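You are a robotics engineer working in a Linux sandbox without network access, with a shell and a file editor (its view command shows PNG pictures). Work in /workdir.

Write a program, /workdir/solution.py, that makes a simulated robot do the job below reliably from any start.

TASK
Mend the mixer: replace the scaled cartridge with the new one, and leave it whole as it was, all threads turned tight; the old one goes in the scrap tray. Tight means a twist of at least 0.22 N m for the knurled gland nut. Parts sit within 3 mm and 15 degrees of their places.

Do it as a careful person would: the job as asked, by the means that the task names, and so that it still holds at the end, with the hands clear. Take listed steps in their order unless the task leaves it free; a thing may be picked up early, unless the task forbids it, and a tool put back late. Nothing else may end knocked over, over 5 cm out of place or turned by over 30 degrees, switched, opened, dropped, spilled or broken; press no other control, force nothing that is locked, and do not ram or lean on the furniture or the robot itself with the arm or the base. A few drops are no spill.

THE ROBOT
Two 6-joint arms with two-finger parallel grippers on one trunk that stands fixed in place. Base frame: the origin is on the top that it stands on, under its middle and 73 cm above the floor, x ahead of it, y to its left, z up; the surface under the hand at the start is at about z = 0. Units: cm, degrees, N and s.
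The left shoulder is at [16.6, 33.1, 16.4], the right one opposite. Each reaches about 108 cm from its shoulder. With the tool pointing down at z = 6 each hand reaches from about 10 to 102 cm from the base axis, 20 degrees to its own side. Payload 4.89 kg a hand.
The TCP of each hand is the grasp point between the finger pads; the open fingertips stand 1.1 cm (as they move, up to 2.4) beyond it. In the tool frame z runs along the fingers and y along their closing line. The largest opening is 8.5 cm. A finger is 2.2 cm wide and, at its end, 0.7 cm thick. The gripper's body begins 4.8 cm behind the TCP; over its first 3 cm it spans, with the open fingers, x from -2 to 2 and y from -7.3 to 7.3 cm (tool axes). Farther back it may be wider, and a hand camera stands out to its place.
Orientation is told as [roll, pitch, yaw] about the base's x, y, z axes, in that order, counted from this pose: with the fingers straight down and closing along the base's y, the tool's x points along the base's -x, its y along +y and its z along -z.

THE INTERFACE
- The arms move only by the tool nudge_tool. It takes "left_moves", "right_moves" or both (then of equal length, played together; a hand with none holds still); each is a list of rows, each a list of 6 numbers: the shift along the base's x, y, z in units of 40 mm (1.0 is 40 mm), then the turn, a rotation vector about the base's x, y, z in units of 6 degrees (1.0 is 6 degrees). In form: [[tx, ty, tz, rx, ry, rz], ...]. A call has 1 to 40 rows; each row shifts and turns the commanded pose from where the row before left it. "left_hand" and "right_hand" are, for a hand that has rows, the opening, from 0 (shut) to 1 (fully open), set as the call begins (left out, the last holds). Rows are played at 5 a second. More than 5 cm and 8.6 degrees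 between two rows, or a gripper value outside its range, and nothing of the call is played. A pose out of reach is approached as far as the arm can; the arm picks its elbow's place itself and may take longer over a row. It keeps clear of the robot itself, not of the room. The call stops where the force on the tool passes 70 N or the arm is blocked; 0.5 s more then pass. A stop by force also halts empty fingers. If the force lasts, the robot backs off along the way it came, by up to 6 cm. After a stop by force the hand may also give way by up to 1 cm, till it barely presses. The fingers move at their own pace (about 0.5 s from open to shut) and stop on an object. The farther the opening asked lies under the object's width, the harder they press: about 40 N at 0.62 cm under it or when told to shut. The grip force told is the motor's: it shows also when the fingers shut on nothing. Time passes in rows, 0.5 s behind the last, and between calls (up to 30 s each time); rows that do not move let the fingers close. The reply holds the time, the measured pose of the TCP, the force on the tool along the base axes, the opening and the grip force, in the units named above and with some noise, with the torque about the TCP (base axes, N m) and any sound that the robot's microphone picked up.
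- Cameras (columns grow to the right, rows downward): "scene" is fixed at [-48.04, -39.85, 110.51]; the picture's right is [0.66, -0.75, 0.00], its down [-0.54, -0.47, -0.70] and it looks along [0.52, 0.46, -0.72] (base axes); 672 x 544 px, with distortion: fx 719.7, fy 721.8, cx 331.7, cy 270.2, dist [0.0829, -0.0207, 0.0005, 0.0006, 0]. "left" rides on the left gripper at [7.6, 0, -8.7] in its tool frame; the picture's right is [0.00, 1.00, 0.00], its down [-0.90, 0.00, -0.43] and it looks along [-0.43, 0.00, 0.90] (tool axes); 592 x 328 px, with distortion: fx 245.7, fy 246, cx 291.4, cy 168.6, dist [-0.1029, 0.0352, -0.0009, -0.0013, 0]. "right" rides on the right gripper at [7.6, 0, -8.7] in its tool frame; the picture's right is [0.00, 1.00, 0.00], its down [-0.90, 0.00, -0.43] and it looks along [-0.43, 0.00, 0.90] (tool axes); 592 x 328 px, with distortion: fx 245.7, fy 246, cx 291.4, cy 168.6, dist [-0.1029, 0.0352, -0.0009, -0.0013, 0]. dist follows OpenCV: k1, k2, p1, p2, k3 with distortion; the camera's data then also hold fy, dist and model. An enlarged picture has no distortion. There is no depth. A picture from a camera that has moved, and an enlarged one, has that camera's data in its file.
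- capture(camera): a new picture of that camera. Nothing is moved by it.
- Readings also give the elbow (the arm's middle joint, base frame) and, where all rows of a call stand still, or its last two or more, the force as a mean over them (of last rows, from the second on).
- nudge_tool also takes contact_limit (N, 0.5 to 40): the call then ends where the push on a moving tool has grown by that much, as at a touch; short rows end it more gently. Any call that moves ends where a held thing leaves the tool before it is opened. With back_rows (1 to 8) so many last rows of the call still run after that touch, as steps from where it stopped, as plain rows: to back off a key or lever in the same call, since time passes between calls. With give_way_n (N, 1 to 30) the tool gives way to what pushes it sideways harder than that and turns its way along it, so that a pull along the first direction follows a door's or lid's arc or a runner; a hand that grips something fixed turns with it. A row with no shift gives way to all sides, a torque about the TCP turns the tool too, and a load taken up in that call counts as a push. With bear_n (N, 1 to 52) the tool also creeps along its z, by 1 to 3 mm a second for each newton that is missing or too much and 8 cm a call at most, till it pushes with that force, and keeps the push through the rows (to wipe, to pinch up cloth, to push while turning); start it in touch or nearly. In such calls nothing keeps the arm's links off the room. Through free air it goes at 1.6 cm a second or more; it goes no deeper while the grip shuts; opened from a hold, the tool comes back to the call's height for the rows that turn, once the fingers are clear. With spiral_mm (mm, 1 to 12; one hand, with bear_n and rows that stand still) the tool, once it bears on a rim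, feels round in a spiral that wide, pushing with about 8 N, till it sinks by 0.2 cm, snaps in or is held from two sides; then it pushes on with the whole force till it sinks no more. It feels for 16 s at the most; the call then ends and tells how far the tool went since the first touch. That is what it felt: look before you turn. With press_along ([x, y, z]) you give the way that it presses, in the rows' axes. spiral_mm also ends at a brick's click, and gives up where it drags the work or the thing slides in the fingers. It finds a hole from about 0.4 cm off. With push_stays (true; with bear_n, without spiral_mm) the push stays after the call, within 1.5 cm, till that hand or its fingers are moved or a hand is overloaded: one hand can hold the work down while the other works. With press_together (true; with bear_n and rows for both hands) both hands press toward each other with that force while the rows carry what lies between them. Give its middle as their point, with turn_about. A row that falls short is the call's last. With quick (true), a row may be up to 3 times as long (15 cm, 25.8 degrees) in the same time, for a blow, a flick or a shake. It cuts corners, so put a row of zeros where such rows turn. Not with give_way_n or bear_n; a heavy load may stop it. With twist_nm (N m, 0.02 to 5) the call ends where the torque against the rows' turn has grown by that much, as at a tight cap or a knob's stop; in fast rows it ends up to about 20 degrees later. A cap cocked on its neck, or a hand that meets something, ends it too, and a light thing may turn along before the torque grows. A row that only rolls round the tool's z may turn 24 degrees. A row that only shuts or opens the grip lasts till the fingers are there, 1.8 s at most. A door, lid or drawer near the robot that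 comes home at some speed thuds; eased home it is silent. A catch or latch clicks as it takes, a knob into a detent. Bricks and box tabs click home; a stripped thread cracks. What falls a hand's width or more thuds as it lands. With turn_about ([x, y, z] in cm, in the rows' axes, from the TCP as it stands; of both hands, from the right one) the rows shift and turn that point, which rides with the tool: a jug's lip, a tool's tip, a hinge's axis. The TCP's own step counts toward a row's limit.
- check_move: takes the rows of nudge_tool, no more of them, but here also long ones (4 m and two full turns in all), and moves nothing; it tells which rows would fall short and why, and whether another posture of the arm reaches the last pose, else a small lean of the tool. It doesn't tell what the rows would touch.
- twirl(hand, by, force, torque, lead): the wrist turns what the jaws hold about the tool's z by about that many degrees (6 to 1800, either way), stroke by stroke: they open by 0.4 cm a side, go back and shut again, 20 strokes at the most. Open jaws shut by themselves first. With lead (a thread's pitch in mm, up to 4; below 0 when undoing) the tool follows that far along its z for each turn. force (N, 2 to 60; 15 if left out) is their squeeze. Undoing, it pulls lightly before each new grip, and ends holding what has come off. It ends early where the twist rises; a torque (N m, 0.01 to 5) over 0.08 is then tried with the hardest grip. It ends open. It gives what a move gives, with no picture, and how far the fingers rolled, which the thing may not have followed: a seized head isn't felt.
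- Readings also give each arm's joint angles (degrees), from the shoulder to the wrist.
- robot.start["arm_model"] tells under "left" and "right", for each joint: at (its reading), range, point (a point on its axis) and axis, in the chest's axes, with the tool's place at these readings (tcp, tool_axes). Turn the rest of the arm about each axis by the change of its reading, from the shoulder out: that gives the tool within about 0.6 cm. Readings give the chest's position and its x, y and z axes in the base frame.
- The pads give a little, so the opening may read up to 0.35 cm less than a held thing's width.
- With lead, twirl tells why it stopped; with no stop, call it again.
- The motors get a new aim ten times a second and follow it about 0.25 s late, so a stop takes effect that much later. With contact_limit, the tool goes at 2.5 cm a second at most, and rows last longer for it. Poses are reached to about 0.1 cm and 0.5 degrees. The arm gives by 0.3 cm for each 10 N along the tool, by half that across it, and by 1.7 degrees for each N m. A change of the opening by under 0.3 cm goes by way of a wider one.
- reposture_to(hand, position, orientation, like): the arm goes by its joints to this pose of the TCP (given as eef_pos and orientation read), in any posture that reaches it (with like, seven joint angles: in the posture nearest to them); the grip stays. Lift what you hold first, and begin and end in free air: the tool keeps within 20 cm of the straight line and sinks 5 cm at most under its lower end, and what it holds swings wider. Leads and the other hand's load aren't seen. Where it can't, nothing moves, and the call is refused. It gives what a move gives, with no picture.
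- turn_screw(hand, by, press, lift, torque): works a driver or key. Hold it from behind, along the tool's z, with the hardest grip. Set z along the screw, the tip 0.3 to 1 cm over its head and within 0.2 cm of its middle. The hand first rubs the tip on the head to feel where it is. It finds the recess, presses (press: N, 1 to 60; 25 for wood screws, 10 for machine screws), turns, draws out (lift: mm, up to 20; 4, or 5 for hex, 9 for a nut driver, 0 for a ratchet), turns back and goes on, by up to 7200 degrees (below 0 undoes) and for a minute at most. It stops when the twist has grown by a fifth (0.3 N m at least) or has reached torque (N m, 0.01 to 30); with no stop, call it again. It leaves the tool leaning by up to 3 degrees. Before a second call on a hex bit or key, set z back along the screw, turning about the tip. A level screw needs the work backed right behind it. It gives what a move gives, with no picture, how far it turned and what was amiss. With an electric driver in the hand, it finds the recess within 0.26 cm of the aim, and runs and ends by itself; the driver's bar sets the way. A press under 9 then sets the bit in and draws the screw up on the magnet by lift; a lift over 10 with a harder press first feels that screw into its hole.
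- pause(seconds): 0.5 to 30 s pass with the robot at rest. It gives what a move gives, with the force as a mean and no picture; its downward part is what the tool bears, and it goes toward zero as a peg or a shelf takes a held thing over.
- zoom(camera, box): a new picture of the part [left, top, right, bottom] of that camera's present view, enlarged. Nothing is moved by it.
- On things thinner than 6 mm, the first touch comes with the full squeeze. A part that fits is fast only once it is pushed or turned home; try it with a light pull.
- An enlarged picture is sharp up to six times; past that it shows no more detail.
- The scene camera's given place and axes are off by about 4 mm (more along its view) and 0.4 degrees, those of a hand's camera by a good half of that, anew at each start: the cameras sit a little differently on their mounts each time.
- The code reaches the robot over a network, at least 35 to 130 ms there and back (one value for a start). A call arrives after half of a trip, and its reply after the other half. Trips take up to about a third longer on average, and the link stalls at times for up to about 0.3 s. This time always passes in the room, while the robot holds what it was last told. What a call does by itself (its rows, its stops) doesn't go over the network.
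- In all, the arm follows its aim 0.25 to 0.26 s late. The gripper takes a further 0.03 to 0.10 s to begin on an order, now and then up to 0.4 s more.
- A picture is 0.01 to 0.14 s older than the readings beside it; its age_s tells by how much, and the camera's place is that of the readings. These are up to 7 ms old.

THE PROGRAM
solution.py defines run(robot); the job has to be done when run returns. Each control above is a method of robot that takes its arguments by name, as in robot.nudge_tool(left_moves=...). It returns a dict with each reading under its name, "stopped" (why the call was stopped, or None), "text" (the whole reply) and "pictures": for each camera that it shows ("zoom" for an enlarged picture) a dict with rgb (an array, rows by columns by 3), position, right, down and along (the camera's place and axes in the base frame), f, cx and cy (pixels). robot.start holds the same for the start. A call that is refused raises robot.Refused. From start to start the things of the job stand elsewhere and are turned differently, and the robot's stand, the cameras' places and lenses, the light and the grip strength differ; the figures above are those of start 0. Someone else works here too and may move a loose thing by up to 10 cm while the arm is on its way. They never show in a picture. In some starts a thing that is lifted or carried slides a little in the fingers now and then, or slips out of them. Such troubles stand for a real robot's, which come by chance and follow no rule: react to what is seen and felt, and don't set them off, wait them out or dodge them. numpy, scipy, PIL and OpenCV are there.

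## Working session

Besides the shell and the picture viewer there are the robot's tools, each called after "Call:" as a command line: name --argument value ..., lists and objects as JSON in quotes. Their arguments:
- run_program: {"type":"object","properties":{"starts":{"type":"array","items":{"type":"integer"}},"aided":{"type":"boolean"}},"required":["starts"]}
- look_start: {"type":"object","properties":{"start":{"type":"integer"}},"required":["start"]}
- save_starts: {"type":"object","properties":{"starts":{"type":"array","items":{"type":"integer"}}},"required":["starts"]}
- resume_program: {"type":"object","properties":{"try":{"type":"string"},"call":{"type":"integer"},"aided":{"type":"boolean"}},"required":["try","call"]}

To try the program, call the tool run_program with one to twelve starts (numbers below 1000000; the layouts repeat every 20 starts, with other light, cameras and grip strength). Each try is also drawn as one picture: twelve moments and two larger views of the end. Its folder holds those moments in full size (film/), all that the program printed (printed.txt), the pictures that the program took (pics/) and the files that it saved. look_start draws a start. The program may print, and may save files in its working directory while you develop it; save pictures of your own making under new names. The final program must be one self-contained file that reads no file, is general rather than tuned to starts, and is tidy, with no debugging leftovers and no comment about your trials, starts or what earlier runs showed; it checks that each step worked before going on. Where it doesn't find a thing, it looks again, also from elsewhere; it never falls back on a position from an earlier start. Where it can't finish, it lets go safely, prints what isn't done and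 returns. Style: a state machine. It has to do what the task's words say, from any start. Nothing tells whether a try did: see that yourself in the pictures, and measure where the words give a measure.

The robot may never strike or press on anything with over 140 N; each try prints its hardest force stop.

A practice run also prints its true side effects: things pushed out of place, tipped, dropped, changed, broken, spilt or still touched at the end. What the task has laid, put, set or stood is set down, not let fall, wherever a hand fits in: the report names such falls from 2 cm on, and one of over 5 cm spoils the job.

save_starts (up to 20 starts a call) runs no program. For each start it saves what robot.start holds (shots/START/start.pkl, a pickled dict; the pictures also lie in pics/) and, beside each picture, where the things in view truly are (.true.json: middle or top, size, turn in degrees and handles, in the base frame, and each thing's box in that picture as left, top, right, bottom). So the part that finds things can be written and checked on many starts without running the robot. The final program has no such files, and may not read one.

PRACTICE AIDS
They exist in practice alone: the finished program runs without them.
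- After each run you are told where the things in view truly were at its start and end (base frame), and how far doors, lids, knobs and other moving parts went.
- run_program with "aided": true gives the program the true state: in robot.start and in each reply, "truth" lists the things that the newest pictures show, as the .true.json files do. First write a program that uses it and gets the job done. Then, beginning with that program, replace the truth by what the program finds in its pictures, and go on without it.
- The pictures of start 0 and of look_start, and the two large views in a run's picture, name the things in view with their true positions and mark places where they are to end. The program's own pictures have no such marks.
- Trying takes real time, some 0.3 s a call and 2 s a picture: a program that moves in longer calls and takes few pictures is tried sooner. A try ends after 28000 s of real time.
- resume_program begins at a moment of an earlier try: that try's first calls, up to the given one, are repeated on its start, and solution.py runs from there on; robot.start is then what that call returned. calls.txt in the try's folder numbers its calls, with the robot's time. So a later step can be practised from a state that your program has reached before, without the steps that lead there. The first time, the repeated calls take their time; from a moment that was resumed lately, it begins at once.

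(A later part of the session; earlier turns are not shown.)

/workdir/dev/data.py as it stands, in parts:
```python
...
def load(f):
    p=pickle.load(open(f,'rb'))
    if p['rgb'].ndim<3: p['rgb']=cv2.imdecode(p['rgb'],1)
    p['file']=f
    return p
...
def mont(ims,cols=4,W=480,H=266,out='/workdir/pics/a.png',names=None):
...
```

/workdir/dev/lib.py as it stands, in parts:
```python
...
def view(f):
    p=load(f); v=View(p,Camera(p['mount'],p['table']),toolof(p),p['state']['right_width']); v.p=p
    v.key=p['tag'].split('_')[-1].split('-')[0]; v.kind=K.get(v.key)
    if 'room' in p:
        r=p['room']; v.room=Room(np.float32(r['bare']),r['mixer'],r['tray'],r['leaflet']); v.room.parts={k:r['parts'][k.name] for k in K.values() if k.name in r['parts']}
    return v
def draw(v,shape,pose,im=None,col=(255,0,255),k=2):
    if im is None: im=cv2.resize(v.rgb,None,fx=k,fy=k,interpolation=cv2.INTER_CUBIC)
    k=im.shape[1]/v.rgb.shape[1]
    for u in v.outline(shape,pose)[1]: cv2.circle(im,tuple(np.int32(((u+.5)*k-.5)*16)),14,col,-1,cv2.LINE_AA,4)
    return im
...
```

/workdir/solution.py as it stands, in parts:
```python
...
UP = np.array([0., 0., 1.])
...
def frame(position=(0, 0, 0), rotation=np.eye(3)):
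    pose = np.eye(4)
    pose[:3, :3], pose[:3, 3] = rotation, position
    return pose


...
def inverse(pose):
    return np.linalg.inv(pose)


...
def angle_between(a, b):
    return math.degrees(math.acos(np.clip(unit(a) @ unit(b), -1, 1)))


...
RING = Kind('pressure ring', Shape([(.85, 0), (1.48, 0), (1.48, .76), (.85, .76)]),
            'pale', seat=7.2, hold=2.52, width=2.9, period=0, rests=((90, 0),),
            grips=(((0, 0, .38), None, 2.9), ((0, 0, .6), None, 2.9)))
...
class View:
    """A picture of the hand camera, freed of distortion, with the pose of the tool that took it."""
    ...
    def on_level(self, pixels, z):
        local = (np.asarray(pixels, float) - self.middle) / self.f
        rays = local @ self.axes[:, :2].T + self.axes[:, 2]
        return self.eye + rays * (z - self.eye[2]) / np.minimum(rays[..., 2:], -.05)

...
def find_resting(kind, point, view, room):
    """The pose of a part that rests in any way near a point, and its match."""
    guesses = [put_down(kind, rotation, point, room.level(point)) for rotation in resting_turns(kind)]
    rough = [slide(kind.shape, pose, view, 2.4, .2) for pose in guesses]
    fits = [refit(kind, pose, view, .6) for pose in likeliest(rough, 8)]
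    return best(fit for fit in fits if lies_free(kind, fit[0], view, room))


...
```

```bash
cd /workdir; cat src/50_job*
```

```text
# ---------------------------------------------------------------- the job

State = Enum('State', 'STOW SURVEY MEASURE SEARCH APPROACH GRIP UNSCREW LIFT SET_DOWN INSERT SCREW TIGHTEN PRESS '
                      'RELEASE CHECK RECOVER RETIRE DONE')
Goal = Enum('Goal', {'TABLE': 'standing on the table', 'TRAY': 'in the scrap tray', 'MIXER': 'fitted to the mixer'})

ERRANDS = [(NEW, Goal.TABLE), *((kind, Goal.TABLE) for kind in (LEVER, DOME, NUT, RING)), (OLD, Goal.TRAY),
           *((kind, Goal.MIXER) for kind in (NEW, RING, NUT, DOME, LEVER))]
TRIES = 14              # how often a state may be entered for one errand
TRAVEL_HEIGHTS = (16, 21, 26, 32, 40)
LOOKOUTS = [((34, -18, 38), 0), ((30, -18, 38), 180), ((30, 6, 38), 180), ((30, 28, 38), 180), ((30, 22, 38), 0)]
PLATE_LOOKOUTS = [((0, 0, 26), 0), ((0, 0, 17), -60), ((0, -3, 15.5), 60), ((0, 0, 17), 150), ((0, 0, 16), 0)]
THREAD = 7 * 360        # more than the gland nut ever needs to be turned
TIGHT = .22             # the twist at which it is tight (N m)


def lookouts(attempt):
    """Stances from which the whole table is seen; other ones at each attempt."""
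    shift = 0 if attempt == 1 else 6 * towards(100 * attempt) + 6 * UP
    return [Stance(np.add(position, shift), yaw + 20 * (attempt - 1)) for position, yaw in LOOKOUTS]


class Job:
    """The state machine. Each state is the method of that name, which gives the next state."""

    def __init__(self, robot):
        self.robot, self.arm = robot, Arm(robot, 'right')
        self.errands, self.visits = list(ERRANDS), Counter()
        self.views, self.room = [], None
        self.grasp, self.missed = None, []
        self.held = None        # the pose of the held part in the tool frame
        self.fast = False       # whether the part just fitted was felt to go home

    def run(self):
        state = State.STOW
        try:
            while state is not State.DONE:
                self.visits[state] += 1
                if self.visits[state] > TRIES:
                    raise Stuck(f'step {state.name} failed {TRIES} times')
                try:
                    state = getattr(self, state.name.lower())()
                except Slipped:
                    state = State.RECOVER
            print('Done: the mixer is whole with its new cartridge, and the scaled one is in the tray.')
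        except (Stuck, self.robot.Refused) as reason:
            self.give_up(reason)

    @property
    def kind(self):
        return self.errands[0][0]

    @property
    def goal(self):
        return self.errands[0][1]

    @property
    def pose(self):
        """Where the errand's part is."""
        return self.room.parts.get(self.kind) if self.held is None else self.arm.pose @ self.held

    @property
    def over_seat(self):
        return self.pose[2, 3] - self.kind.seat

    # ------------------------------------------------------------ states

    def stow(self):
        """The left arm is not needed: it swings up and aside, so that the right one reaches everything."""
        left = Arm(self.robot, 'left')
        for arm in (left, self.arm):
            arm.move(arm.stance.at(42), opening=WIDEST)
        for heading in np.linspace(left.heading(left.stance), 160, 5):
            left.move(Stance(left.base + 17 * towards(heading) + WRIST_OFFSET * towards(heading - 90) + 70 * UP, 90))
        return State.SURVEY

    def survey(self):
        self.arm.move(self.arm.stance.above(38))
        for stance in map(self.arm.unwound, lookouts(self.visits[State.SURVEY])):
            if self.arm.reaches(stance):
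                self.arm.move(stance)
                self.views.append(self.arm.look())
        if not self.views:
            return State.SURVEY
        self.arm.camera.table = table_tint(self.views)
        bare = find_bare(self.views)
        things = find_plate(self.views, bare), find_tray(self.views), find_leaflet(bare)
        if any(thing is None for thing in things):
            return State.SURVEY
        self.room = Room(bare, *things)
        return State.MEASURE

    def measure(self):
        """Looks at the mixer from several sides, which tells both its exact place and the camera's."""
        room, sightings, agreeing = self.room, [], 0
        room.parts = {kind: room.seat(kind) for kind in (DOME, LEVER)}
        for offset, yaw in PLATE_LOOKOUTS:
            if self.go(Stance(room.mixer[:3, 3] + offset, yaw)):
                view = self.arm.look_at(apply(room.mixer, 4 * UP), 8.5)
                if not sightings:
                    room.mixer = face_spout(room.mixer, view)
                sightings += sight_marks(view, room.mixer)
                self.arm.camera.mount, room.mixer, agreeing = calibrate(sightings, room.mixer)
                room.parts = {kind: room.seat(kind) for kind in (OLD, RING, NUT, DOME, LEVER)}
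        return State.SEARCH if agreeing >= 12 else State.SURVEY

    def search(self):
        """Looks for the part around where it last was, then all over the table."""
        kind, room, attempt, fits = self.kind, self.room, self.visits[State.SEARCH], []
        near, neck = (room.mixer if self.pose is None else self.pose)[:3, 3], apply(room.mixer, 8 * UP)
        nearby = [Stance(at_height(near, 24), self.arm.stance.yaw + yaw) for yaw in (40 * (attempt - 1), 150)]
        for stance in nearby + lookouts(attempt):
            if best(fits)[1] < SURE and self.go(stance, WIDEST):
                view = self.arm.look()
                points = sorted(patches(kind, view, room), key=lambda point: apart(point, near))[:5]
                fits += [find_resting(kind, point, self.arm.look_at(point, 5), room) for point in points]
                if self.pose is not None and view.shows(neck):
                    fits.append(find_on_mixer(kind, self.arm.look_at(neck, 5), room))
        pose, score = best(fits)
        if score < SEEN:
            return State.SEARCH
        room.parts[kind] = pose
        return self.judge()

    def approach(self):
        """Brings the open hand just over the part, and makes sure on the way that it is still there."""
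        for self.grasp in self.grasps():
            if self.go(self.grasp.stance.raised(7), WIDEST, then=self.grasp.stance):
                break
        else:
            return State.SEARCH
        hover = apply(self.pose, self.kind.shape.points)[:, 2].max() + 3.4
        for height in (self.arm.stance.height, hover):
            if height < self.arm.stance.height:
                self.arm.move(self.grasp.stance.at(height), .8, opening=self.grasp.opening)
            if not self.see():
                print(f'The {self.kind.name} is not seen where it was.')
                return State.SEARCH
            grasps = [grasp for grasp in self.all_grasps(self.pose) if grasp.distance(self.grasp) < 1]
            if not grasps:
                return State.APPROACH
            self.grasp = min(grasps, key=self.grasp.distance)
        return State.GRIP

    def grip(self):
        arm, grasp = self.arm, self.grasp
        arm.move(grasp.stance.at(arm.stance.height), .3, opening=grasp.opening)
        arm.move(grasp.stance, .3, contact_limit=6)
        low = grasp.stance.height - arm.position[2]
        if low > .05:       # the fingertips reach further as they shut, and must not meet the table
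            arm.move(arm.stance.raised(low), .3)
        if low > -.4:
            if arm.shut() and self.gripping():
                self.held = inverse(arm.pose) @ self.pose
                threaded = self.kind is NUT and grasp.direct and self.room.on_mixer(self.pose) and self.over_seat < 1.2
                return State.UNSCREW if threaded else State.LIFT
            arm.set_opening(grasp.opening)
        self.missed.append(grasp)
        arm.move(arm.stance.raised(6), 1.)
        return State.SEARCH

    def unscrew(self):
        """Turns the nut back in long strokes till it follows a light pull."""
        arm = self.arm
        least, most = self.stroke()
        for _ in range(math.ceil(THREAD / (most - least))):
            self.regrip(least)
            arm.roll(most - least, twist_nm=1.2)
            if not arm.move(arm.stance.raised(.7), .1, contact_limit=6):
                return State.LIFT
        raise Stuck("the gland nut doesn't come off")

    def lift(self):
        arm = self.arm
        arm.move(arm.stance.raised(1.5), .3)
        arm.move(arm.stance.at(TRAVEL_HEIGHTS[0]), 1.5)
        ready = self.see_held() and self.grasp.direct and angle_between(self.pose[:3, 2], UP) < 6
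        return State.INSERT if ready and self.goal is Goal.MIXER else State.SET_DOWN

    def set_down(self):
        arm, room = self.arm, self.room
        scrapping = self.goal is Goal.TRAY and self.grasp.direct
        place = self.go_to_tray() if scrapping else self.go_to_bare_place()
        if place is None:
            return State.SET_DOWN
        self.see_held()
        stance = self.stance_for(place, self.held)
        arm.move(stance.raised(2), 1.5)
        if scrapping and not self.tray_below():
            return State.SET_DOWN
        if not arm.move(stance.raised(.6), .3, contact_limit=5):
            arm.move(stance.raised(-1.5), .12, contact_limit=4)
        self.check_grip()
        if arm.position[2] > stance.height + 1:
            room.rule_out(place[:3, 3])
            return State.SET_DOWN
        self.held = inverse(arm.pose) @ place
        return State.RELEASE

    def insert(self):
        arm, kind, seat = self.arm, self.kind, self.room.seat(self.kind)
        entry = (6.9 if kind is NEW else 11.) - kind.seat
        rest = .5 if kind is NUT else 0.
        for yaw in YAWS if not kind.period else range(0, 360, kind.period):
            place = seat @ frame(rotation=turn('z', yaw))
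            stance = self.stance_for(place, self.held)
            fit = self.has_room(stance, [self.room.leaflet_solid()])
            if fit and self.go(stance.at(TRAVEL_HEIGHTS[0]), then=stance):
                break
        else:
            return State.SET_DOWN
        for height in (entry + 1, entry):
            if not self.see_held():
                return State.SET_DOWN
            arm.move(self.stance_for(place, self.held).raised(height), .3)
        arm.move(self.stance_for(place, self.held).raised(-.3), .15, contact_limit=5)
        self.see_held()
        if self.over_seat > rest + 1:
            arm.bear(10, spiral_mm=3)
        if kind.period and self.over_seat > .3:
            arm.bear(8, [[0, 0, 0, 0, 0, angle / 6] for angle in [2] * 5 + [-2] * 10 + [2] * 5])
        if self.over_seat > rest + .3:
            arm.bear(10, spiral_mm=3)
        self.check_grip()
        if self.over_seat > rest + 1:
            self.grasp = replace(self.grasp, direct=False)
            return State.LIFT
        return State.SCREW if kind is NUT else State.PRESS

    def screw(self):
        """Runs the nut down in long strokes till it resists."""
        arm = self.arm
        least, most = self.stroke()
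        for _ in range(math.ceil(THREAD / (most - least)) + 1):
            if arm.roll(least - arm.stance.yaw, twist_nm=TIGHT / 2):
                self.regrip((least + most) / 2)
                return State.TIGHTEN
            self.regrip(most)
        return State.RELEASE

    def tighten(self):
        """Turns on in small steps till the twist is well over what is asked, or the fingers slip at more than that."""
        twists = []
        for _ in range(16):
            self.arm.roll(-2.5)
            twists.append(self.arm.mean_twist())
            self.fast = max(twists) > 1.2 * TIGHT
            if twists[-1] > 1.6 * TIGHT or self.fast and twists[-1] < max(twists) / 2:
                break
        print(f'The gland nut took a twist of {max(twists):.2f} N m.')
        return State.RELEASE if self.fast else State.SCREW

    def press(self):
        self.arm.bear(18 if self.kind in (DOME, LEVER) else 8, [Arm.STILL] * 8)
        self.fast = self.over_seat < .3
        return State.RELEASE

    def release(self):
        self.room.parts[self.kind], self.held, self.missed = self.pose, None, []
        self.arm.set_opening(self.grasp.opening)
        self.arm.move(self.arm.stance.raised(6), 1.5)
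        return State.CHECK

    def check(self):
        return self.judge() if upright(self.pose) and self.see() else State.SEARCH

    def recover(self):
        """The part has fallen: lets it come to rest before looking for it."""
        print(f'The {self.kind.name} slipped from the fingers.')
        self.room.parts[self.kind], self.held, self.fast = self.pose, None, False
        self.arm.set_opening(self.grasp.opening)
        self.arm.move(self.arm.stance.above(TRAVEL_HEIGHTS[0]).eased(), 1.5)
        self.arm.wait(2)
        return State.SEARCH

    def retire(self):
        self.arm.move(self.arm.stance.above(30).eased(), opening=WIDEST)
        return State.DONE

    def give_up(self, reason):
        """Sets down what is held, takes the hand away, and tells what is left to do."""
        arm, steps = self.arm, []
        if self.held is not None:
            if self.over_seat > 1 or not self.room.on_mixer(self.pose):
                steps += [self.go_to_bare_place, lambda: arm.move(arm.stance.at(1), .3, contact_limit=5)]
            steps.append(lambda: arm.set_opening(self.grasp.opening))
        print(f'Gave up: {reason}.')
        for step in steps + [self.retire]:
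            try:
                step()
            except (Slipped, Stuck, self.robot.Refused) as trouble:
                print(f'While letting go: {trouble}.')
        undone = '; '.join(f'{kind.name} {goal.value}' for kind, goal in self.errands)
        print(f'Not done: {undone or "hands clear"}.')

    # ------------------------------------------------------------ judging

    def judge(self):
        """Goes on to the next errand if the part is where this one wants it."""
        kind, room, pose = self.kind, self.room, self.pose
        if self.goal is Goal.TABLE:
            done = upright(pose) and not room.on_mixer(pose) and not room.in_tray(pose[:3, 3])
        elif self.goal is Goal.TRAY:
            done = room.in_tray(middle(kind, pose))
        else:
            snapped = kind is not DOME or self.arm.sounds[-1:] == ['snap']
            askew = kind.period and abs(wrap(bearing(pose[:3, 0]) - bearing(room.mixer[:3, 0]), kind.period)) > 10
            done = self.fast and snapped and room.on_mixer(pose) and abs(self.over_seat) < .5 and not askew
        self.fast = False
        if done:
            self.errands.pop(0)
            self.visits.clear()
            self.missed.clear()
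        return State.APPROACH if self.errands else State.RETIRE

    def see(self):
        """Looks whether the part is still about where it was, and notes exactly where."""
        kind, room, point = self.kind, self.room, middle(self.kind, self.pose)
        view = self.arm.look_at(point, 4.5)
        if room.on_mixer(self.pose):
            pose, score = find_on_mixer(kind, view, room)
            if abs(pose[2, 3] - kind.seat) < .35 and pose[2, 2] > .99:
                pose = frame(room.seat(kind)[:3, 3], turn('z', bearing((pose if kind.period else self.pose)[:3, 0])))
        else:
            pose, score = refit(kind, self.pose, view, 1.5)
            if score < SURE or pose[2, 2] < .999:
                other = find_resting(kind, point, view, room)
                if other[1] > score + DOUBT * (score > SEEN):
                    pose, score = other
        if score > SEEN - .05:
            room.parts[kind] = pose
        return score > SEEN - .05

    def gripping(self):
        return abs(self.arm.opening - self.grasp.width) < .5 and self.arm.squeeze > 8

    def check_grip(self):
        if self.arm.opening < self.grasp.width / 2 or self.arm.squeeze < 8:
            raise Slipped

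    def see_held(self):
        """Looks how the part sits in the fingers now."""
        self.check_grip()
        pose, score = find_in_hand(self.kind, self.pose, self.arm.look_at(apply(self.arm.pose, UP), 3.6))
        if score > .3:
            self.held = inverse(self.arm.pose) @ pose
        return score > .3

    def tray_below(self):
        view = self.arm.look()
        floor = apply(self.room.tray, grid(np.arange(-4, 4.1, .5), np.arange(-3, 3.1, .5)) + TRAY_FLOOR * UP)
        return self.all_coloured(view, 'red', floor.reshape(-1, 3))

    def all_coloured(self, view, colour, points):
        """Whether the points that the hand and the held part don't hide have a colour, all but a few."""
        hidden = Solid(self.pose, self.kind.shape.points).shadow(view, 8)
        points = points[view.shows(points) & (sample(hidden, view.project(points)) == 0)]
        return len(points) < 20 or share([view], colour, points).mean() > .96

    # ------------------------------------------------------------ planning

    def stance_for(self, pose, held):
        """The stance in which a part that is held so has that pose, as nearly as the fingers' level line allows."""
        tool = pose @ inverse(held)
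        stance = Stance(np.zeros(3), bearing(tool[:3, 1]) - 90, math.degrees(math.asin(tool[2, 0])))
        return self.arm.unwound(Stance(pose[:3, 3] - apply(stance.pose, held[:3, 3]), stance.yaw, stance.pitch))

    def clearance(self, stances, solids, opening):
        balls = [self.arm.balls(stance, opening) for stance in stances]
        if self.held is not None:
            points = apply(self.held, self.kind.shape.points[::40])
            balls += [(apply(stance.pose, points), np.zeros(len(points))) for stance in stances]
        middles, radii = (np.concatenate(column) for column in zip(*balls))
        return min((solid.distance(middles) - radii).min() for solid in solids)

    def has_room(self, stance, solids, margin=1.):
        return self.arm.allows(stance) and self.clearance([stance], solids, self.grasp.opening) > margin

    def go(self, goal, opening=None, then=None):
        """Goes up, across and down to a stance, if that is free and in reach, and so is a further one."""
        arm, goal = self.arm, self.arm.unwound(goal)
        solids, width = self.room.things(but=self.kind if self.held is not None else None), opening or arm.opening
        if self.clearance([goal], solids, width) < 0:
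            return False
        for height in TRAVEL_HEIGHTS:
            up, over = arm.stance.above(height).eased(), goal.above(height)
            gap = self.clearance(up.way_through([over.eased(), over], 2, 12), solids, width)
            if gap > 1.5 and arm.reaches(up, over.eased(), over, goal, then or goal):
                if up.height > arm.stance.height + .3 or up.pitch < arm.stance.pitch:
                    arm.move(up, 2.5)
                arm.move(over, via=[over.eased()], opening=opening)
                if over.height > goal.height:
                    arm.move(goal, 2.5)
                return True
        return False

    def all_grasps(self, pose):
        grasps = list(direct_grasps(self.kind, pose)) if upright(pose) else []
        if not grasps or not self.room.on_mixer(pose):
            grasps += other_grasps(self.kind, pose)
        return [replace(grasp, stance=self.arm.unwound(grasp.stance)) for grasp in grasps]

    def grasps(self):
        """The ways to take the part that leave the hand room, the best first; last those that brush the leaflet."""
        leaflet, *others = self.room.things(but=self.kind)
        if self.room.on_mixer(self.pose):
            others = [self.room.wall]
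        costs = {}
        for grasp in self.all_grasps(self.pose):
            soft, hard = (self.clearance([grasp.stance], solids, grasp.opening) for solids in ([leaflet], others))
            if soft > -1.2 and hard > -.2 and self.arm.allows(grasp.stance):
                misses = sum(grasp.distance(other) < 1.5 for other in self.missed)
                costs[grasp] = grasp.cost - min(soft, hard, 1.5) + misses + 3 * (soft < -.2)
        return sorted(costs, key=costs.get)

    def handy(self, place, solids):
        """Whether the part could well be taken from a place again."""
        stances = (grasp.stance for grasp in self.all_grasps(place) if grasp.cost < DETOUR)
        stances = (stance for stance in stances if self.has_room(stance, solids, 2) and self.arm.allows(stance.at(24)))
        return any(self.arm.reaches(stance.at(24), stance) for stance in itertools.islice(stances, 2))

    def bare_places(self, solids):
        """Free points of the table; first those near the mixer and well within the arm's reach."""
        room, base, mixer = self.room, self.arm.base, self.room.mixer[:3, 3]
        points = MAP[::4, ::4][cv2.distanceTransform(np.uint8(room.bare), cv2.DIST_L2, 5)[::4, ::4] * CELL > 5]
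        points = points[np.min([solid.distance(points) for solid in solids], 0) > 6.5]
        points = [point for point in points if min(apart(point, base * (abs(k), k, 0)) for k in (-1, 0, 1)) > 22]
        return sorted(points, key=lambda point: apart(point, mixer) + 2 * max(abs(apart(point, base) - 52), 16))

    def go_to_bare_place(self):
        """Takes the held part over a free place, and gives its pose there; None if the place turns out to be taken."""
        solids = self.room.things(but=self.kind)
        for point, yaw in itertools.product(self.bare_places(solids), sorted(range(-150, 181, 30), key=abs)):
            place = put_down(self.kind, turn('z', yaw) @ self.grasp.resting, point, 0)
            stance = self.stance_for(place, self.held)
            fit = self.has_room(stance, solids, 3) and self.handy(place, solids)
            if fit and self.go(stance.at(TRAVEL_HEIGHTS[0]), then=stance):
                around = point + grid(*[np.arange(-3.5, 3.6, .5)] * 2).reshape(-1, 3)
                if self.all_coloured(self.arm.look(), 'table', around):
                    return place
                self.room.rule_out(point)
                return None
        raise Stuck('there is no free place on the table')

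    def go_to_tray(self):
        """Takes the held part over the tray, and gives its pose in it; None if the tray is not where it was."""
        room, kind = self.room, self.kind
        for yaw in YAWS:
            place = put_down(kind, turn('z', yaw) @ self.grasp.resting, room.tray[:3, 3], TRAY_FLOOR)
            stance = self.stance_for(place, self.held)
            if self.has_room(stance, room.things(but=kind), .3) and self.go(stance.at(22), then=stance):
                break
        tray = find_tray([self.arm.look()])
        for stance in lookouts(self.visits[State.SET_DOWN]):
            if tray is None and self.go(stance):
                tray = find_tray([self.arm.look()])
        if tray is not None:
            moved, room.tray = apart(tray[:3, 3], room.tray[:3, 3]), tray
            if moved < 1.5 and apart(self.pose[:3, 3], place[:3, 3]) < 1.5:
                return place

    def stroke(self):
        """The least and the greatest yaw between which the hand can turn freely on the mixer."""
        arm, room = self.arm, self.room
        low = Stance(at_height(room.mixer[:3, 3], NUT.seat + NUT.hold))
        solids = [Solid(pose, kind.shape.points) for kind, pose in room.parts.items() if not room.on_mixer(pose)]
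        solids.append(room.leaflet_solid())
        yaws = arm.heading(low) + np.arange(-160, 161, 20)
        runs = itertools.groupby(yaws, lambda yaw: self.has_room(low.turned_to(yaw), solids, 0))
        longest = max((list(run) for free, run in runs if free), key=len, default=[])
        if len(longest) < 5:
            raise Stuck('there is no room to turn the gland nut')
        return longest[0], longest[-1]

    def regrip(self, yaw):
        """Takes the nut anew, at another yaw."""
        arm = self.arm
        foot = self.room.seat(NUT)[:3, 3] + .2 * UP
        arm.set_opening(self.grasp.opening)
        arm.roll(yaw - arm.stance.yaw)
        arm.move(Stance(foot + NUT.hold * UP, yaw), .3)
        arm.set_opening(0)
        self.check_grip()
        self.held = inverse(arm.pose) @ frame(foot, turn('z', yaw) @ self.grasp.resting)


def run(robot):
    Job(robot).run()
```

```bash
cd /workdir; ls dev; cat dev/build.sh; echo ------; cat dev/drop.py; echo ------; cat dev/odd.py; echo -----; cat dev/harness.py 2>/dev/null; echo -----; cat dev/mkresume.py; echo -----; cat dev/lib.py; echo ----; cat dev/t5.py
```

```text
ba.py
base.py
build.sh
cal1.pkl
cam.py
data.py
drop.py
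e1.py
e10.py
e11.py
e12.py
e2.py
e3.py
e4.py
e5.py
e6.py
e7.py
e8.py
e9.py
ed.py
fits.pkl
geo1.py
geo2.py
harness.py
lib.py
mc.py
mkresume.py
mont.py
mounts.pkl
odd.py
p1.py
p2.py
probe.py
res.py
sh.py
slides.py
t3.py
t4.py
t5.py
t6.py
t7.py
t8.py
t9.py
t_cal.py
t_cls.py
t_col.py
t_find.py
t_halo.py
t_halo2.py
t_hand.py
t_mix.py
t_on.py
t_sur.py
tints.pkl
tune.py
tw.py
x1.py
x2.py
#!/bin/bash
# build.sh [final | dev | drop FILE]
cd /workdir
cat src/*.py > solution.py
if [ "$1" = drop ]; then cat $2 >> solution.py; fi
if [ "$1" != final ]; then cat dev/harness.py >> solution.py; fi
python3 -c "import ast;ast.parse(open('solution.py').read())" && python3 -m pyflakes solution.py 2>/dev/null; wc -l solution.py
------


def _DROP(spy, job, short):
    import random
    arm = job.arm; nudge = arm._nudge; done = set(); rnd = random.SystemRandom(); left = [None]
    def dropping(rows, opening=None, **k):
        key = (job.kind.name, job.goal) if job.errands else None
        if job.held is None: left[0] = None
        elif spy.tag.startswith('lift') and key not in done:
            done.add(key); left[0] = rnd.randrange(5, 36) if rnd.random() < _P else None
        if left[0] is not None and opening is None and 'bear_n' not in k and 'twist_nm' not in k:
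            if left[0] < len(rows):
                i, left[0] = left[0], None
                if i and (stop := nudge(rows[:i], **k)): return stop
                nudge(rows[i:i + 2], arm.opening + 1); arm._aim_here()
                spy.say('FORCED DROP', short(job.kind), arm.position, spy.tag); raise Slipped
            left[0] -= len(rows)
        return nudge(rows, opening, **k)
    arm._nudge = dropping
_P = .4
------


def _DROP(spy, job, short):
    import random
    rnd = random.SystemRandom(); grasps = job.grasps; done = {}
    def odd():
        gs = grasps(); key = (job.kind.name, job.goal)
        if job.goal is Goal.MIXER and not job.room.on_mixer(job.pose) and not job.visits[State.LIFT] and job.visits[State.APPROACH] < 4:
            others = [g for g in gs if not g.direct and (g.stance.pitch or rnd.random() < .3)]
            rnd.shuffle(others); gs = others + gs
            if others: spy.say('ODD', short(job.kind), others[0].width, others[0].stance.pitch, round(others[0].stance.yaw), others[0].stance.position)
        return gs
    job.grasps = odd
-----


# ---- development harness (not part of the final program) ----
import pickle as _pk, time as _tm, builtins as _bi, traceback as _tb
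_DROP = globals().get('_DROP'); _RESUME = globals().get('_RESUME')
class _Spy:
    def __init__(s, robot):
        s._r = robot; s.start = robot.start; s.Refused = robot.Refused; s.n = 0; s.cost = {}; s.tag = ''; s.log = open('log.txt', 'w'); s.last = robot.start; s.truth = {}; s.hook = None
    def say(s, *a, loud=False):
        s.log.write('## ' + ' '.join(map(str, a)) + '\n'); s.log.flush()
        if loud: _bi.print('[%d]' % s.n, *a)
    def __getattr__(s, name):
        f = getattr(s._r, name)
        def g(**k):
            if s.hook: k = s.hook(name, k) or k
            t0 = _tm.time(); r = f(**k); s.n += 1; dt = _tm.time() - t0
            key = name + ('' if name != 'check_move' or 'every row' in r['text'] else '_no'); s.cost[key] = s.cost.get(key, 0) + 1
            if 'right_eef_pos' in r: s.last = r
            kk = {a.replace('right_', ''): (len(b) if 'moves' in a else (round(float(b), 2) if isinstance(b, float) else b)) for a, b in k.items()}
            h = 'left' if 'left_moves' in k and 'right_moves' not in k else 'right'
            if r.get('pictures'):
                s.truth = {t['name']: t for t in r.get('truth') or [] if 'centre' in t}
                for key, p in r['pictures'].items():
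                    q = dict(p); q['rgb'] = cv2.imencode('.png', p['rgb'])[1]
                    q['state'] = {a: b for a, b in s.last.items() if a not in ('pictures', 'text', 'arm_model', 'truth')}
                    q['truth'] = r.get('truth'); q['camera'] = k.get('camera'); q['tag'] = s.tag
                    j = s.job; q['mount'] = j.arm.camera.mount; q['table'] = j.arm.camera.table; q['held'] = j.held
                    if j.room: q['room'] = dict(mixer=j.room.mixer, tray=j.room.tray, leaflet=j.room.leaflet, bare=np.uint8(j.room.bare), parts={a.name: b for a, b in j.room.parts.items()})
                    _pk.dump(q, open('%03d_%s.pkl' % (s.n, s.tag), 'wb'))
                s.log.write('%d %s %s\n' % (s.n, name, s.tag))
            elif name == 'check_move':
                if 'every row' not in r['text']: s.log.write('   check %s\n' % r['text'][:160].replace('\n', ' '))
            else:
                extra = [l for l in r['text'].split('\n') if not l.startswith(('t:', 'left_', 'right_', 'chest', 'right joints', 'left joints'))]
                s.log.write('%d %s %s t=%s p=%s o=%s F=%s T=%s w=%s gf=%s %s\n' % (s.n, name[:5], str(kk).replace("'", ''), r['t'], r[h+'_eef_pos'], r[h+'_orientation'], r[h+'_contact_force'], r[h+'_ft_torque'][2], r[h+'_width'], r[h+'_gripper_force'],
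                    ' | '.join(extra).replace("the force on the tool changed by as much as was asked; the commanded pose now lies on the row's line, as far along as the tool got", 'CONTACT')))
            s.log.flush()
            return r
        return g
def run(robot):
    spy = _Spy(robot); G = globals(); np.set_printoptions(precision=2, suppress=True, linewidth=200)
    G['print'] = lambda *a: spy.say(*a, loud=True)
    if _RESUME:
        import base64, zlib
        R = _pk.loads(zlib.decompress(base64.b64decode(_RESUME))); R['lens']['rgb'] = np.zeros((328, 592, 3), np.uint8)
        spy.start = {**R['start'], **robot.start, 'pictures': {'right': R['lens']}}; spy.last = spy.start
    job = spy.job = Job(spy); trail = []
    if _RESUME:
        r = R['room']; job.room = Room(np.float32(r['bare']), r['mixer'], r['tray'], r['leaflet'])
        job.room.parts = {k: r['parts'][k.name] for k in (OLD, NEW, RING, NUT, DOME, LEVER) if k.name in r['parts']}
        job.arm.camera.mount, job.arm.camera.table = R['mount'], R['table']
        job.errands = job.errands[R['first']:R['last']]; job.stow = lambda: State[R['state']]
    def short(kind): return kind.name.split()[0 if 'cartridge' in kind.name else -1]
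    def state_hook(name):
        f = getattr(job, name)
        def g():
            k = short(job.kind) + '-' + job.goal.name[:3].lower() if job.errands else ''
            spy.tag = name + '_' + k; n = job.visits[State[name.upper()]]
            spy.say(name.upper(), k, n, 't', spy.last['t'])
            if n > 1 or name in ('recover',) or (name == 'search' and k != 'new-tab'): trail.append('%s:%s#%d' % (name[:4], k, spy.n) if name in ('recover', 'search') or n > 3 else name[:2])
            return f()
        setattr(job, name, g)
    for st in State:
        if st.name != 'DONE': state_hook(st.name.lower())
    def describe(kind, pose):
        if pose is None: return 'None'
        text = 'foot %s tilt %.0f yaw %.0f' % (pose[:3, 3], angle_between(pose[:3, 2], UP), bearing(pose[:3, 0]))
        for name, t in spy.truth.items():
            if short(kind) in name:
                c = apply(pose, (kind.shape.low + kind.shape.high) / 2)
                text += ' | err %s tilt %s dyaw %.0f' % (c - t['centre'], t['tilt'], wrap(bearing(pose[:3, 0]) - t['yaw'] - 90, kind.period or 1))
        return text
    def fit_hook(name):
        f = G[name]
        def g(kind, *a, **k):
            G['_depth'] += 1; t0 = _tm.process_time()
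            try: r = f(kind, *a, **k)
            finally: G['_depth'] -= 1
            if not G['_depth']: spy.say('  ', name, short(kind), '%.2f' % r[1], describe(kind, r[0]), '(%.1fs)' % (_tm.process_time() - t0))
            return r
        G[name] = g
    G['_depth'] = 0
    for name in ('refit', 'find_resting', 'find_on_mixer', 'find_in_hand'): fit_hook(name)
    cal = G['calibrate']
    def _cal(s, m):
        r = cal(s, m); spy.say('   calibrate', len(s), r[2], r[1][:3, 3], '%.1f' % bearing(r[1][:3, 0])); return r
    G['calibrate'] = _cal
    mt = job.arm.mean_twist
    def _mt():
        r = mt(); spy.say('   twist %.2f' % r); return r
    job.arm.mean_twist = _mt
    if _DROP: _DROP(spy, job, short)
    t0 = _tm.time()
    try: job.run()
    except Exception: spy.say(_tb.format_exc()[-900:], loud=True)
    finally: spy.say('t', spy.last['t'], 'real', round(_tm.time() - t0), 'extra:', ' '.join(trail), loud=True); spy.say(spy.cost)
-----
# mkresume.py RUN CALL FIRST LAST STATE  -> dev/res.py
import sys,glob,pickle,base64,zlib,os
run,call,first,last,state=sys.argv[1:6]
fs=[f for f in glob.glob('/workdir/runs/%s/*.pkl'%run) if int(os.path.basename(f).split('_')[0])<=int(call)]
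p=pickle.load(open(max(fs,key=lambda f:int(os.path.basename(f).split('_')[0])),'rb'))
st=pickle.load(open('/workdir/shots/%s/start.pkl'%run.split('start')[1],'rb'))
lens={k:v for k,v in st['pictures']['right'].items() if k!='rgb'}
R=dict(start={k:v for k,v in st.items() if k not in('pictures','truth')},lens=lens,room=p['room'],mount=p['mount'],table=p['table'],first=int(first),last=int(last),state=state)
open('/workdir/dev/res.py','w').write('\n_RESUME = %r\n'%base64.b64encode(zlib.compress(pickle.dumps(R))))
-----
import sys,glob; sys.path.insert(0,'/workdir/dev')
from data import *
for _f in sorted(glob.glob('/workdir/src/[1-5]*.py')): exec(compile(open(_f).read(),_f,'exec'))
np.set_printoptions(precision=2,suppress=True,linewidth=200)
K=dict(new=NEW,scaled=OLD,ring=RING,nut=NUT,dome=DOME,lever=LEVER)
def toolof(p):
    st=p['state']; return frame(st['right_eef_pos'],turn('xyz',*st['right_orientation'])@np.diag([-1.,1,-1]))
def view(f):
    p=load(f); v=View(p,Camera(p['mount'],p['table']),toolof(p),p['state']['right_width']); v.p=p
    v.key=p['tag'].split('_')[-1].split('-')[0]; v.kind=K.get(v.key)
    if 'room' in p:
        r=p['room']; v.room=Room(np.float32(r['bare']),r['mixer'],r['tray'],r['leaflet']); v.room.parts={k:r['parts'][k.name] for k in K.values() if k.name in r['parts']}
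    return v
def draw(v,shape,pose,im=None,col=(255,0,255),k=2):
    if im is None: im=cv2.resize(v.rgb,None,fx=k,fy=k,interpolation=cv2.INTER_CUBIC)
    k=im.shape[1]/v.rgb.shape[1]
    for u in v.outline(shape,pose)[1]: cv2.circle(im,tuple(np.int32(((u+.5)*k-.5)*16)),14,col,-1,cv2.LINE_AA,4)
    return im
def crop(v,im,pose,half=3.5,z=1.5):
    k=im.shape[1]/v.rgb.shape[1]; c=apply(pose,(0,0,z)); u=v.project(c)*k; r=int(half*v.scale(c)*k)
    return cv2.getRectSubPix(im,(2*r,2*r),tuple(map(float,u)))
----
from lib import *
import time
for f,pose0,s0,err0 in pickle.load(open('fits.pkl','rb')):
    if err0<1.2 and 'new' in f: continue
    if s0<.47: continue
    v=view(f); pt=middle(v.kind,pose0)
    pose,s=find_resting(v.kind,pt,v,v.room); t=truth(v.p,v.key)
    if pose is None: print(short(f)[4:],'%.2f err %.1f -> none'%(s0,err0)); continue
    c=apply(pose,(v.kind.shape.low+v.kind.shape.high)/2); err=np.linalg.norm(c-t['centre']) if t else 99
    print(short(f)[4:],'%.2f err %.1f -> %.2f err %.1f tilt %.0f'%(s0,err0,s,err,angle_between(pose[:3,2],UP)))
```

```bash
cd /workdir; ls runs | tail -30; cat runs/042_start2342/printed.txt; sed -n 165,215p runs/042_start2342/calls.txt | cut -c1-220; ls runs/042_start2342/pics | sed -n 60,140p | tr '\n' ' '
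```

```text
036_start249
036_start250
036_start251
038_start244
039_start300
039_start301
039_start302
039_start303
039_start304
039_start305
039_start306
039_start307
039_start308
039_start309
039_start310
039_start311
040_start69
041_start78
042_start1328
042_start2342
042_start312
042_start313
042_start314
042_start315
042_start316
042_start317
042_start318
042_start319
042_start3369
042_start4390
The pressure ring slipped from the fingers.
The pressure ring is not seen where it was.
The pressure ring is not seen where it was.
The pressure ring is not seen where it was.
The pressure ring is not seen where it was.
The pressure ring is not seen where it was.
The pressure ring is not seen where it was.
The pressure ring is not seen where it was.
The pressure ring is not seen where it was.
The pressure ring is not seen where it was.
The pressure ring is not seen where it was.
Gave up: step APPROACH failed 14 times.
Not done: pressure ring standing on the table; scaled cartridge in the scrap tray; new cartridge fitted to the mixer; pressure ring fitted to the mixer; gland nut fitted to the mixer; dome fitted to the mixer; lever fitted to the mixer.
165 210.0 s capture
166 210.1 s zoom
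167 211.2 s check_move
168 215.8 s nudge_tool
169 215.9 s capture
170 216.0 s zoom
171 217.5 s check_move
172 223.3 s nudge_tool
173 223.4 s capture
174 223.5 s zoom
175 225.5 s zoom
176 226.9 s check_move
177 229.4 s nudge_tool
178 229.5 s capture
179 229.6 s zoom
180 231.5 s zoom
181 233.2 s zoom
182 234.8 s zoom
183 236.3 s check_move
184 238.1 s nudge_tool
185 238.1 s capture
186 238.2 s zoom
187 240.2 s zoom
188 242.1 s zoom
189 244.0 s zoom
190 246.0 s zoom
191 247.7 s zoom
192 249.3 s check_move
193 255.9 s nudge_tool
194 255.9 s capture
195 256.1 s zoom
196 257.8 s zoom
197 259.1 s check_move
198 262.3 s nudge_tool
199 263.5 s nudge_tool
200 263.6 s zoom
201 265.7 s check_move
202 266.9 s nudge_tool
203 268.7 s nudge_tool
204 268.8 s capture
205 268.9 s zoom
206 270.7 s zoom
207 271.9 s check_move
208 275.7 s nudge_tool
209 275.7 s capture
210 275.8 s zoom
211 276.1 s check_move
212 278.4 s nudge_tool
213 278.5 s zoom
214 279.9 s check_move
215 282.9 s nudge_tool
153_zoom.png 157_right.json 157_right.png 158_zoom.json 158_zoom.png 165_zoom.json 165_zoom.png 169_zoom.json 169_zoom.png 172_zoom.json 172_zoom.png 178_zoom.json 178_zoom.png 188_right.json 188_right.png 189_zoom.json 189_zoom.png 193_right.json 193_right.png 194_zoom.json 194_zoom.png 197_right.json 197_right.png 198_zoom.json 198_zoom.png 202_right.json 202_right.png 203_zoom.json 203_zoom.png 204_zoom.json 204_zoom.png 207_right.json 207_right.png 208_zoom.json 208_zoom.png 209_zoom.json 209_zoom.png 210_zoom.json 210_zoom.png 211_zoom.json 211_zoom.png 215_right.json 215_right.png 216_zoom.json 216_zoom.png 217_zoom.json 217_zoom.png 218_zoom.json 218_zoom.png 219_zoom.json 219_zoom.png 220_zoom.json 220_zoom.png 221_zoom.json 221_zoom.png 225_right.json 225_right.png 226_zoom.json 226_zoom.png 227_zoom.json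 227_zoom.png 232_zoom.json 232_zoom.png 236_right.json 236_right.png 237_zoom.json 237_zoom.png 238_zoom.json 238_zoom.png 241_right.json 241_right.png 242_zoom.json 242_zoom.png 246_zoom.json 246_zoom.png 249_right.json 249_right.png 250_zoom.json 250_zoom.png 253_right.json 253_right.png 
```

```bash
cd /workdir; dev/build.sh dev; cat dev/data.py; cat dev/mont.py; cat dev/ed.py
```

```text
1549 solution.py
import pickle,glob,cv2,numpy as np,os
def load(f):
    p=pickle.load(open(f,'rb'))
    if p['rgb'].ndim<3: p['rgb']=cv2.imdecode(p['rgb'],1)
    p['file']=f
    return p
def truth(p,k):
    for t in p['truth'] or []:
        if k in t['name'] and 'centre' in t: return t
def mont(ims,cols=4,W=480,H=266,out='/workdir/pics/a.png',names=None):
    o=[]
    for i,im in enumerate(ims):
        s=min(W/im.shape[1],H/im.shape[0]); im=cv2.resize(im,None,fx=s,fy=s,interpolation=cv2.INTER_AREA if s<1 else cv2.INTER_CUBIC)
        if im.ndim==2: im=np.dstack([im]*3)
        c=np.zeros((H,W,3),np.uint8); c[:im.shape[0],:im.shape[1]]=im[:H,:W,::-1]
        if names: cv2.putText(c,names[i],(4,14),0,.45,(0,255,255),1)
        o.append(c)
    while len(o)%cols: o.append(o[0]*0)
    cv2.imwrite(out,np.vstack([np.hstack(o[i:i+cols]) for i in range(0,len(o),cols)]))
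def short(f): return f.split('/')[-2].replace('_start',':')+'/'+os.path.basename(f)[:-4]
if __name__=='__main__':
    import sys
    fs=[f for a in sys.argv[1:] for f in sorted(glob.glob('/workdir/runs/'+a+'.pkl'))]
    mont([load(f)['rgb'] for f in fs],int(os.environ.get('C',4)),int(os.environ.get('W',480)),int(os.environ.get('H',266)),names=[short(f) for f in fs])
import sys,cv2,numpy as np,glob,os
d=sys.argv[1]; names=sys.argv[2:]
cols=int(os.environ.get('C',3)); W=int(os.environ.get('W',600)); H=int(os.environ.get('H',400))
ims=[]
for n in names:
  for f in sorted(glob.glob(os.path.join(d,n+'.png'))):
    im=cv2.imread(f); s=min(W/im.shape[1],H/im.shape[0]); im=cv2.resize(im,None,fx=s,fy=s,interpolation=cv2.INTER_AREA if s<1 else cv2.INTER_CUBIC)
    c=np.zeros((H,W,3),np.uint8); c[:im.shape[0],:im.shape[1]]=im[:H,:W]
    cv2.putText(c,os.path.basename(f)[:-4],(4,14),0,.5,(0,255,255),1); ims.append(c)
while len(ims)%cols: ims.append(ims[0]*0)
cv2.imwrite(os.environ.get('O','/workdir/pics/a.png'),np.vstack([np.hstack(ims[i:i+cols]) for i in range(0,len(ims),cols)]))
def sub(f,a,b):
    f='/workdir/src/'+f; s=open(f).read(); assert s.count(a)==1,(f,s.count(a),a); open(f,'w').write(s.replace(a,b))
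def between(f,a,b,new):
    f='/workdir/src/'+f; s=open(f).read(); assert s.count(a)==1,(f,s.count(a),a); i=s.index(a); j=s.index(b,i+len(a)) if b else len(s); open(f,'w').write(s[:i]+new+s[j:])
```

Call:
run_program --starts '[2342]' --aided true

```text
start 2342: the program ran to its end; ended at 557 s after 438 calls; force stops 0; side effects: none; picture: runs/043_start2342/film.png
truly, at the start (base frame, cm): new cartridge middle [30.2, 32.4, 3.2], turned 69.0 degrees; mixer lever middle [32.0, 20.0, 10.0], turned -90.0 degrees; chrome dome middle [34.0, 20.0, 6.9], turned -90.0 degrees; scrap tray top [18.8, 4.2, 0.4], turned 100.0 degrees; mixer leaflet middle [54.5, 21.1, 13.3], turned -76.0 degrees; scrap tray middle [18.8, 4.2, 1.3], turned 100.0 degrees
truly, at the end (base frame, cm): mixer lever middle [32.1, 20.0, 10.0], turned -90.0 degrees; chrome dome middle [34.0, 20.0, 6.9], turned -89.0 degrees; scaled cartridge middle [19.0, 4.5, 3.6], turned -86.0 degrees; scrap tray top [18.8, 4.2, 0.4], turned 100.0 degrees; mixer leaflet middle [54.5, 21.1, 13.3], turned -76.0 degrees; scrap tray middle [18.8, 4.2, 1.3], turned 100.0 degrees
[159] The pressure ring slipped from the fingers.
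[382] The gland nut took a twist of 0.31 N m.
[438] Done: the mixer is whole with its new cartridge, and the scaled one is in the tray.
[438] t 557.2 real 1038 extra: reco:ring-tab#159 sear:ring-tab#162
```

```bash
cd /workdir; dev/build.sh final; cat runs/042_start2342/pics/189_zoom.json; echo; cat runs/042_start2342/pics/188_right.json; echo; grep -n "SEARCH ring\|RECOVER" -A14 runs/043_start2342/log.txt | cut -c1-200 | head -60; ls runs/043_start2342/*.pkl | sed -n 25,45p
```

```text
1453 solution.py
{"position": [26.09, 10.22, 32.6], "right": [0.2659, 0.9639, 0.0122], "down": [0.8708, -0.2456, 0.426], "along": [0.4136, -0.1027, -0.9046], "f": 745.6, "cx": -59.8, "cy": 362.9, "age_s": 0.019}
{"position": [26.08, 10.21, 32.6], "right": [0.2659, 0.9639, 0.0128], "down": [0.8706, -0.2458, 0.4262], "along": [0.414, -0.1021, -0.9045], "f": 245.7, "cx": 291.4, "cy": 168.6, "fy": 246.0, "dist": [-0.1029, 0.0352, -0.0009, -0.0013, 0], "model": "radial", "age_s": 0.023}
189:## RECOVER ring-tab 1 t 200.9
190-## The pressure ring slipped from the fingers.
191-160 nudge {moves: 1, hand: 0.58} t=202.0 p=[33.27, -3.04, 7.85] o=[0.3, 0.2, -29.7] F=[-0.3, -0.2, -0.4] T=0.01 w=4.87 gf=0.0 
192-161 nudge {moves: 6} t=203.8 p=[33.2, -3.03, 15.91] o=[-0.1, 0.2, -29.7] F=[-0.1, 0.2, 0.6] T=0.0 w=4.87 gf=0.0 
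193-162 pause {seconds: 2} t=206.4 p=[33.21, -3.03, 15.89] o=[-0.2, 0.2, -29.7] F=[0.3, -0.2, 0.4] T=0.02 w=4.87 gf=0.0 
194:## SEARCH ring-tab 1 t 206.4
195-164 nudge {moves: 3, hand: 1.0} t=207.8 p=[33.1, -2.83, 23.87] o=[-0.1, 0.2, -29.7] F=[0.8, -0.8, -0.5] T=-0.01 w=8.54 gf=0.0 
196-165 capture search_ring-tab
197-166 zoom search_ring-tab
198-##    find_resting ring 0.83 foot [33.26 -3.77  0.  ] tilt 0 yaw 0 | err [-0.04  0.03 -0.02] tilt 0 dyaw 0 (1.9s)
199-167 zoom search_ring-tab
200-##    find_on_mixer ring 0.28 foot [33.98 19.98  6.84] tilt 0 yaw -0 | err [ 0.68 23.78  6.82] tilt 0 dyaw -0 (1.6s)
201-## APPROACH scaled-tra 1 t 207.8
202-169 nudge {moves: 7, hand: 1.0} t=213.8 p=[34.07, 20.1, 16.73] o=[-0.3, 0.2, -0.1] F=[0.6, 0.1, 0.6] T=0.04 w=8.54 gf=0.1 
203-170 zoom approach_scaled-tra
204-##    find_on_mixer scaled 0.65 foot [33.99 19.98  3.96] tilt 0 yaw 2 | err [-0.01 -0.03 -0.04] tilt 0 dyaw 2 (0.2s)
205-171 nudge {moves: 4, hand: 0.42} t=215.4 p=[34.11, 20.03, 13.75] o=[-0.2, 0.0, -0.1] F=[-0.1, 0.7, -0.1] T=0.01 w=3.61 gf=0.1 
206-172 zoom approach_scaled-tra
207-##    find_on_mixer scaled 0.64 foot [33.99 19.98  3.94] tilt 0 yaw 2 | err [-0.01 -0.03 -0.06] tilt 0 dyaw 2 (0.2s)
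208-## GRIP scaled-tra 1 t 215.4
runs/043_start2342/097_approach_nut-tab.pkl
runs/043_start2342/099_approach_nut-tab.pkl
runs/043_start2342/130_lift_nut-tab.pkl
runs/043_start2342/134_set_down_nut-tab.pkl
runs/043_start2342/135_set_down_nut-tab.pkl
runs/043_start2342/141_check_nut-tab.pkl
runs/043_start2342/145_approach_ring-tab.pkl
runs/043_start2342/147_approach_ring-tab.pkl
runs/043_start2342/153_lift_ring-tab.pkl
runs/043_start2342/157_set_down_ring-tab.pkl
runs/043_start2342/158_set_down_ring-tab.pkl
runs/043_start2342/165_search_ring-tab.pkl
runs/043_start2342/166_search_ring-tab.pkl
runs/043_start2342/167_search_ring-tab.pkl
runs/043_start2342/170_approach_scaled-tra.pkl
runs/043_start2342/172_approach_scaled-tra.pkl
runs/043_start2342/178_lift_scaled-tra.pkl
runs/043_start2342/181_set_down_scaled-tra.pkl
runs/043_start2342/182_set_down_scaled-tra.pkl
runs/043_start2342/184_set_down_scaled-tra.pkl
runs/043_start2342/189_check_scaled-tra.pkl
```

```bash
cd /workdir; cmp solution.py /tmp/final_039.py && echo "solution.py is the final build"
cat > dev/r1.py <<'EOF'
from lib import *
import json,time
ref=view('/workdir/runs/043_start2342/158_set_down_ring-tab.pkl'); room=ref.room
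print({k.name:p[:3,3] for k,p in room.parts.items()})
st=pickle.load(open('/workdir/shots/0/start.pkl','rb')) if os.path.exists('/workdir/shots/0/start.pkl') else None
def jview(n,run='042_start2342',opening=8.5):
    f=glob.glob('/workdir/runs/%s/pics/%03d_*.json'%(run,n))[0]; j=json.load(open(f)); j['rgb']=cv2.imread(f[:-4]+'png')[:,:,::-1].copy()
    cam=frame(j['position'],np.c_[j['right'],j['down'],j['along']]); tool=cam@inverse(NOM)
    return View(j,ref.camera,tool,opening),f
p=ref.p; NOM=inverse(ref.tool)@frame(p['position'],np.c_[p['right'],p['down'],p['along']])
if __name__=='__main__':
    ims=[];names=[]
    for n in range(186,262):
        if not glob.glob('/workdir/runs/042_start2342/pics/%03d_zoom.json'%n): continue
        v,f=jview(n); pt=v.on_level(v.size/2,1.5)
        pose,s=find_resting(RING,pt,v,room)
        print(n,pt,'%.2f'%s,None if pose is None else (pose[:3,3],round(angle_between(pose[:3,2],UP))))
        ims.append(draw(v,RING.shape,pose) if pose is not None else v.rgb); names.append('%d %.2f'%(n,s))
    mont(ims,5,380,212,out='/tmp/a.png',names=names)
EOF
cd dev && python3 r1.py
```

```text
solution.py is the final build
{'new cartridge': array([30.26, 32.39,  0.  ]), 'scaled cartridge': array([33.99, 19.98,  4.  ]), 'pressure ring': array([33.99, 19.98,  7.2 ]), 'gland nut': array([16.99, 19.08,  0.  ]), 'dome': array([40.96,  5.05, -0.  ]), 'lever': array([32.99,  5.07,  0.  ])}
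189 [35.73 22.9   1.5 ] 0.46 (array([36.98, 20.53,  2.28]), 90)
194 [33.24 25.1   1.5 ] 0.42 (array([35.64, 23.74,  2.28]), 90)
198 [35.21 25.86  1.5 ] 0.00 None
203 [15.74  7.18  1.5 ] 0.00 None
204 [33.51 24.25  1.5 ] 0.42 (array([35.31, 23.92,  2.28]), 90)
208 [30.71 14.74  1.5 ] 0.00 None
209 [19.68 -1.55  1.5 ] 0.00 None
210 [14.91  7.46  1.5 ] 0.00 None
211 [33.72 23.01  1.5 ] 0.00 None
216 [30.66 14.77  1.5 ] 0.00 None
217 [38.14 14.82  1.5 ] 0.00 None
218 [23.41 -1.31  1.5 ] 0.00 None
219 [30.52 26.35  1.5 ] 0.49 (array([30.92, 27.63,  2.39]), 89)
220 [38.11 26.36  1.5 ] 0.57 (array([37.75, 27.67,  2.28]), 90)
221 [33.71 18.92  1.5 ] 0.00 None
226 [29.96 13.74  1.5 ] 0.00 None
227 [35.78 19.33  1.5 ] 0.43 (array([37.07, 21.34,  2.28]), 90)
232 [37.19 26.62  1.5 ] 0.30 (array([37.1 , 27.91,  2.19]), 80)
237 [29.66 25.88  1.5 ] 0.00 None
238 [33.77 16.44  1.5 ] 0.38 (array([36.19, 17.22,  2.28]), 90)
242 [34.59 20.56  1.5 ] 0.00 None
246 [36.23 19.9   1.5 ] 0.00 None
250 [34.53 21.65  1.5 ] 0.00 None
254 [30.7 14.3  1.5] 0.20 (array([30.56, 14.98,  2.28]), 90)
255 [38.19 14.36  1.5 ] 0.00 None
256 [32.61 21.22  1.5 ] 0.00 None
261 [19.76 11.07  1.5 ] 0.00 None
```

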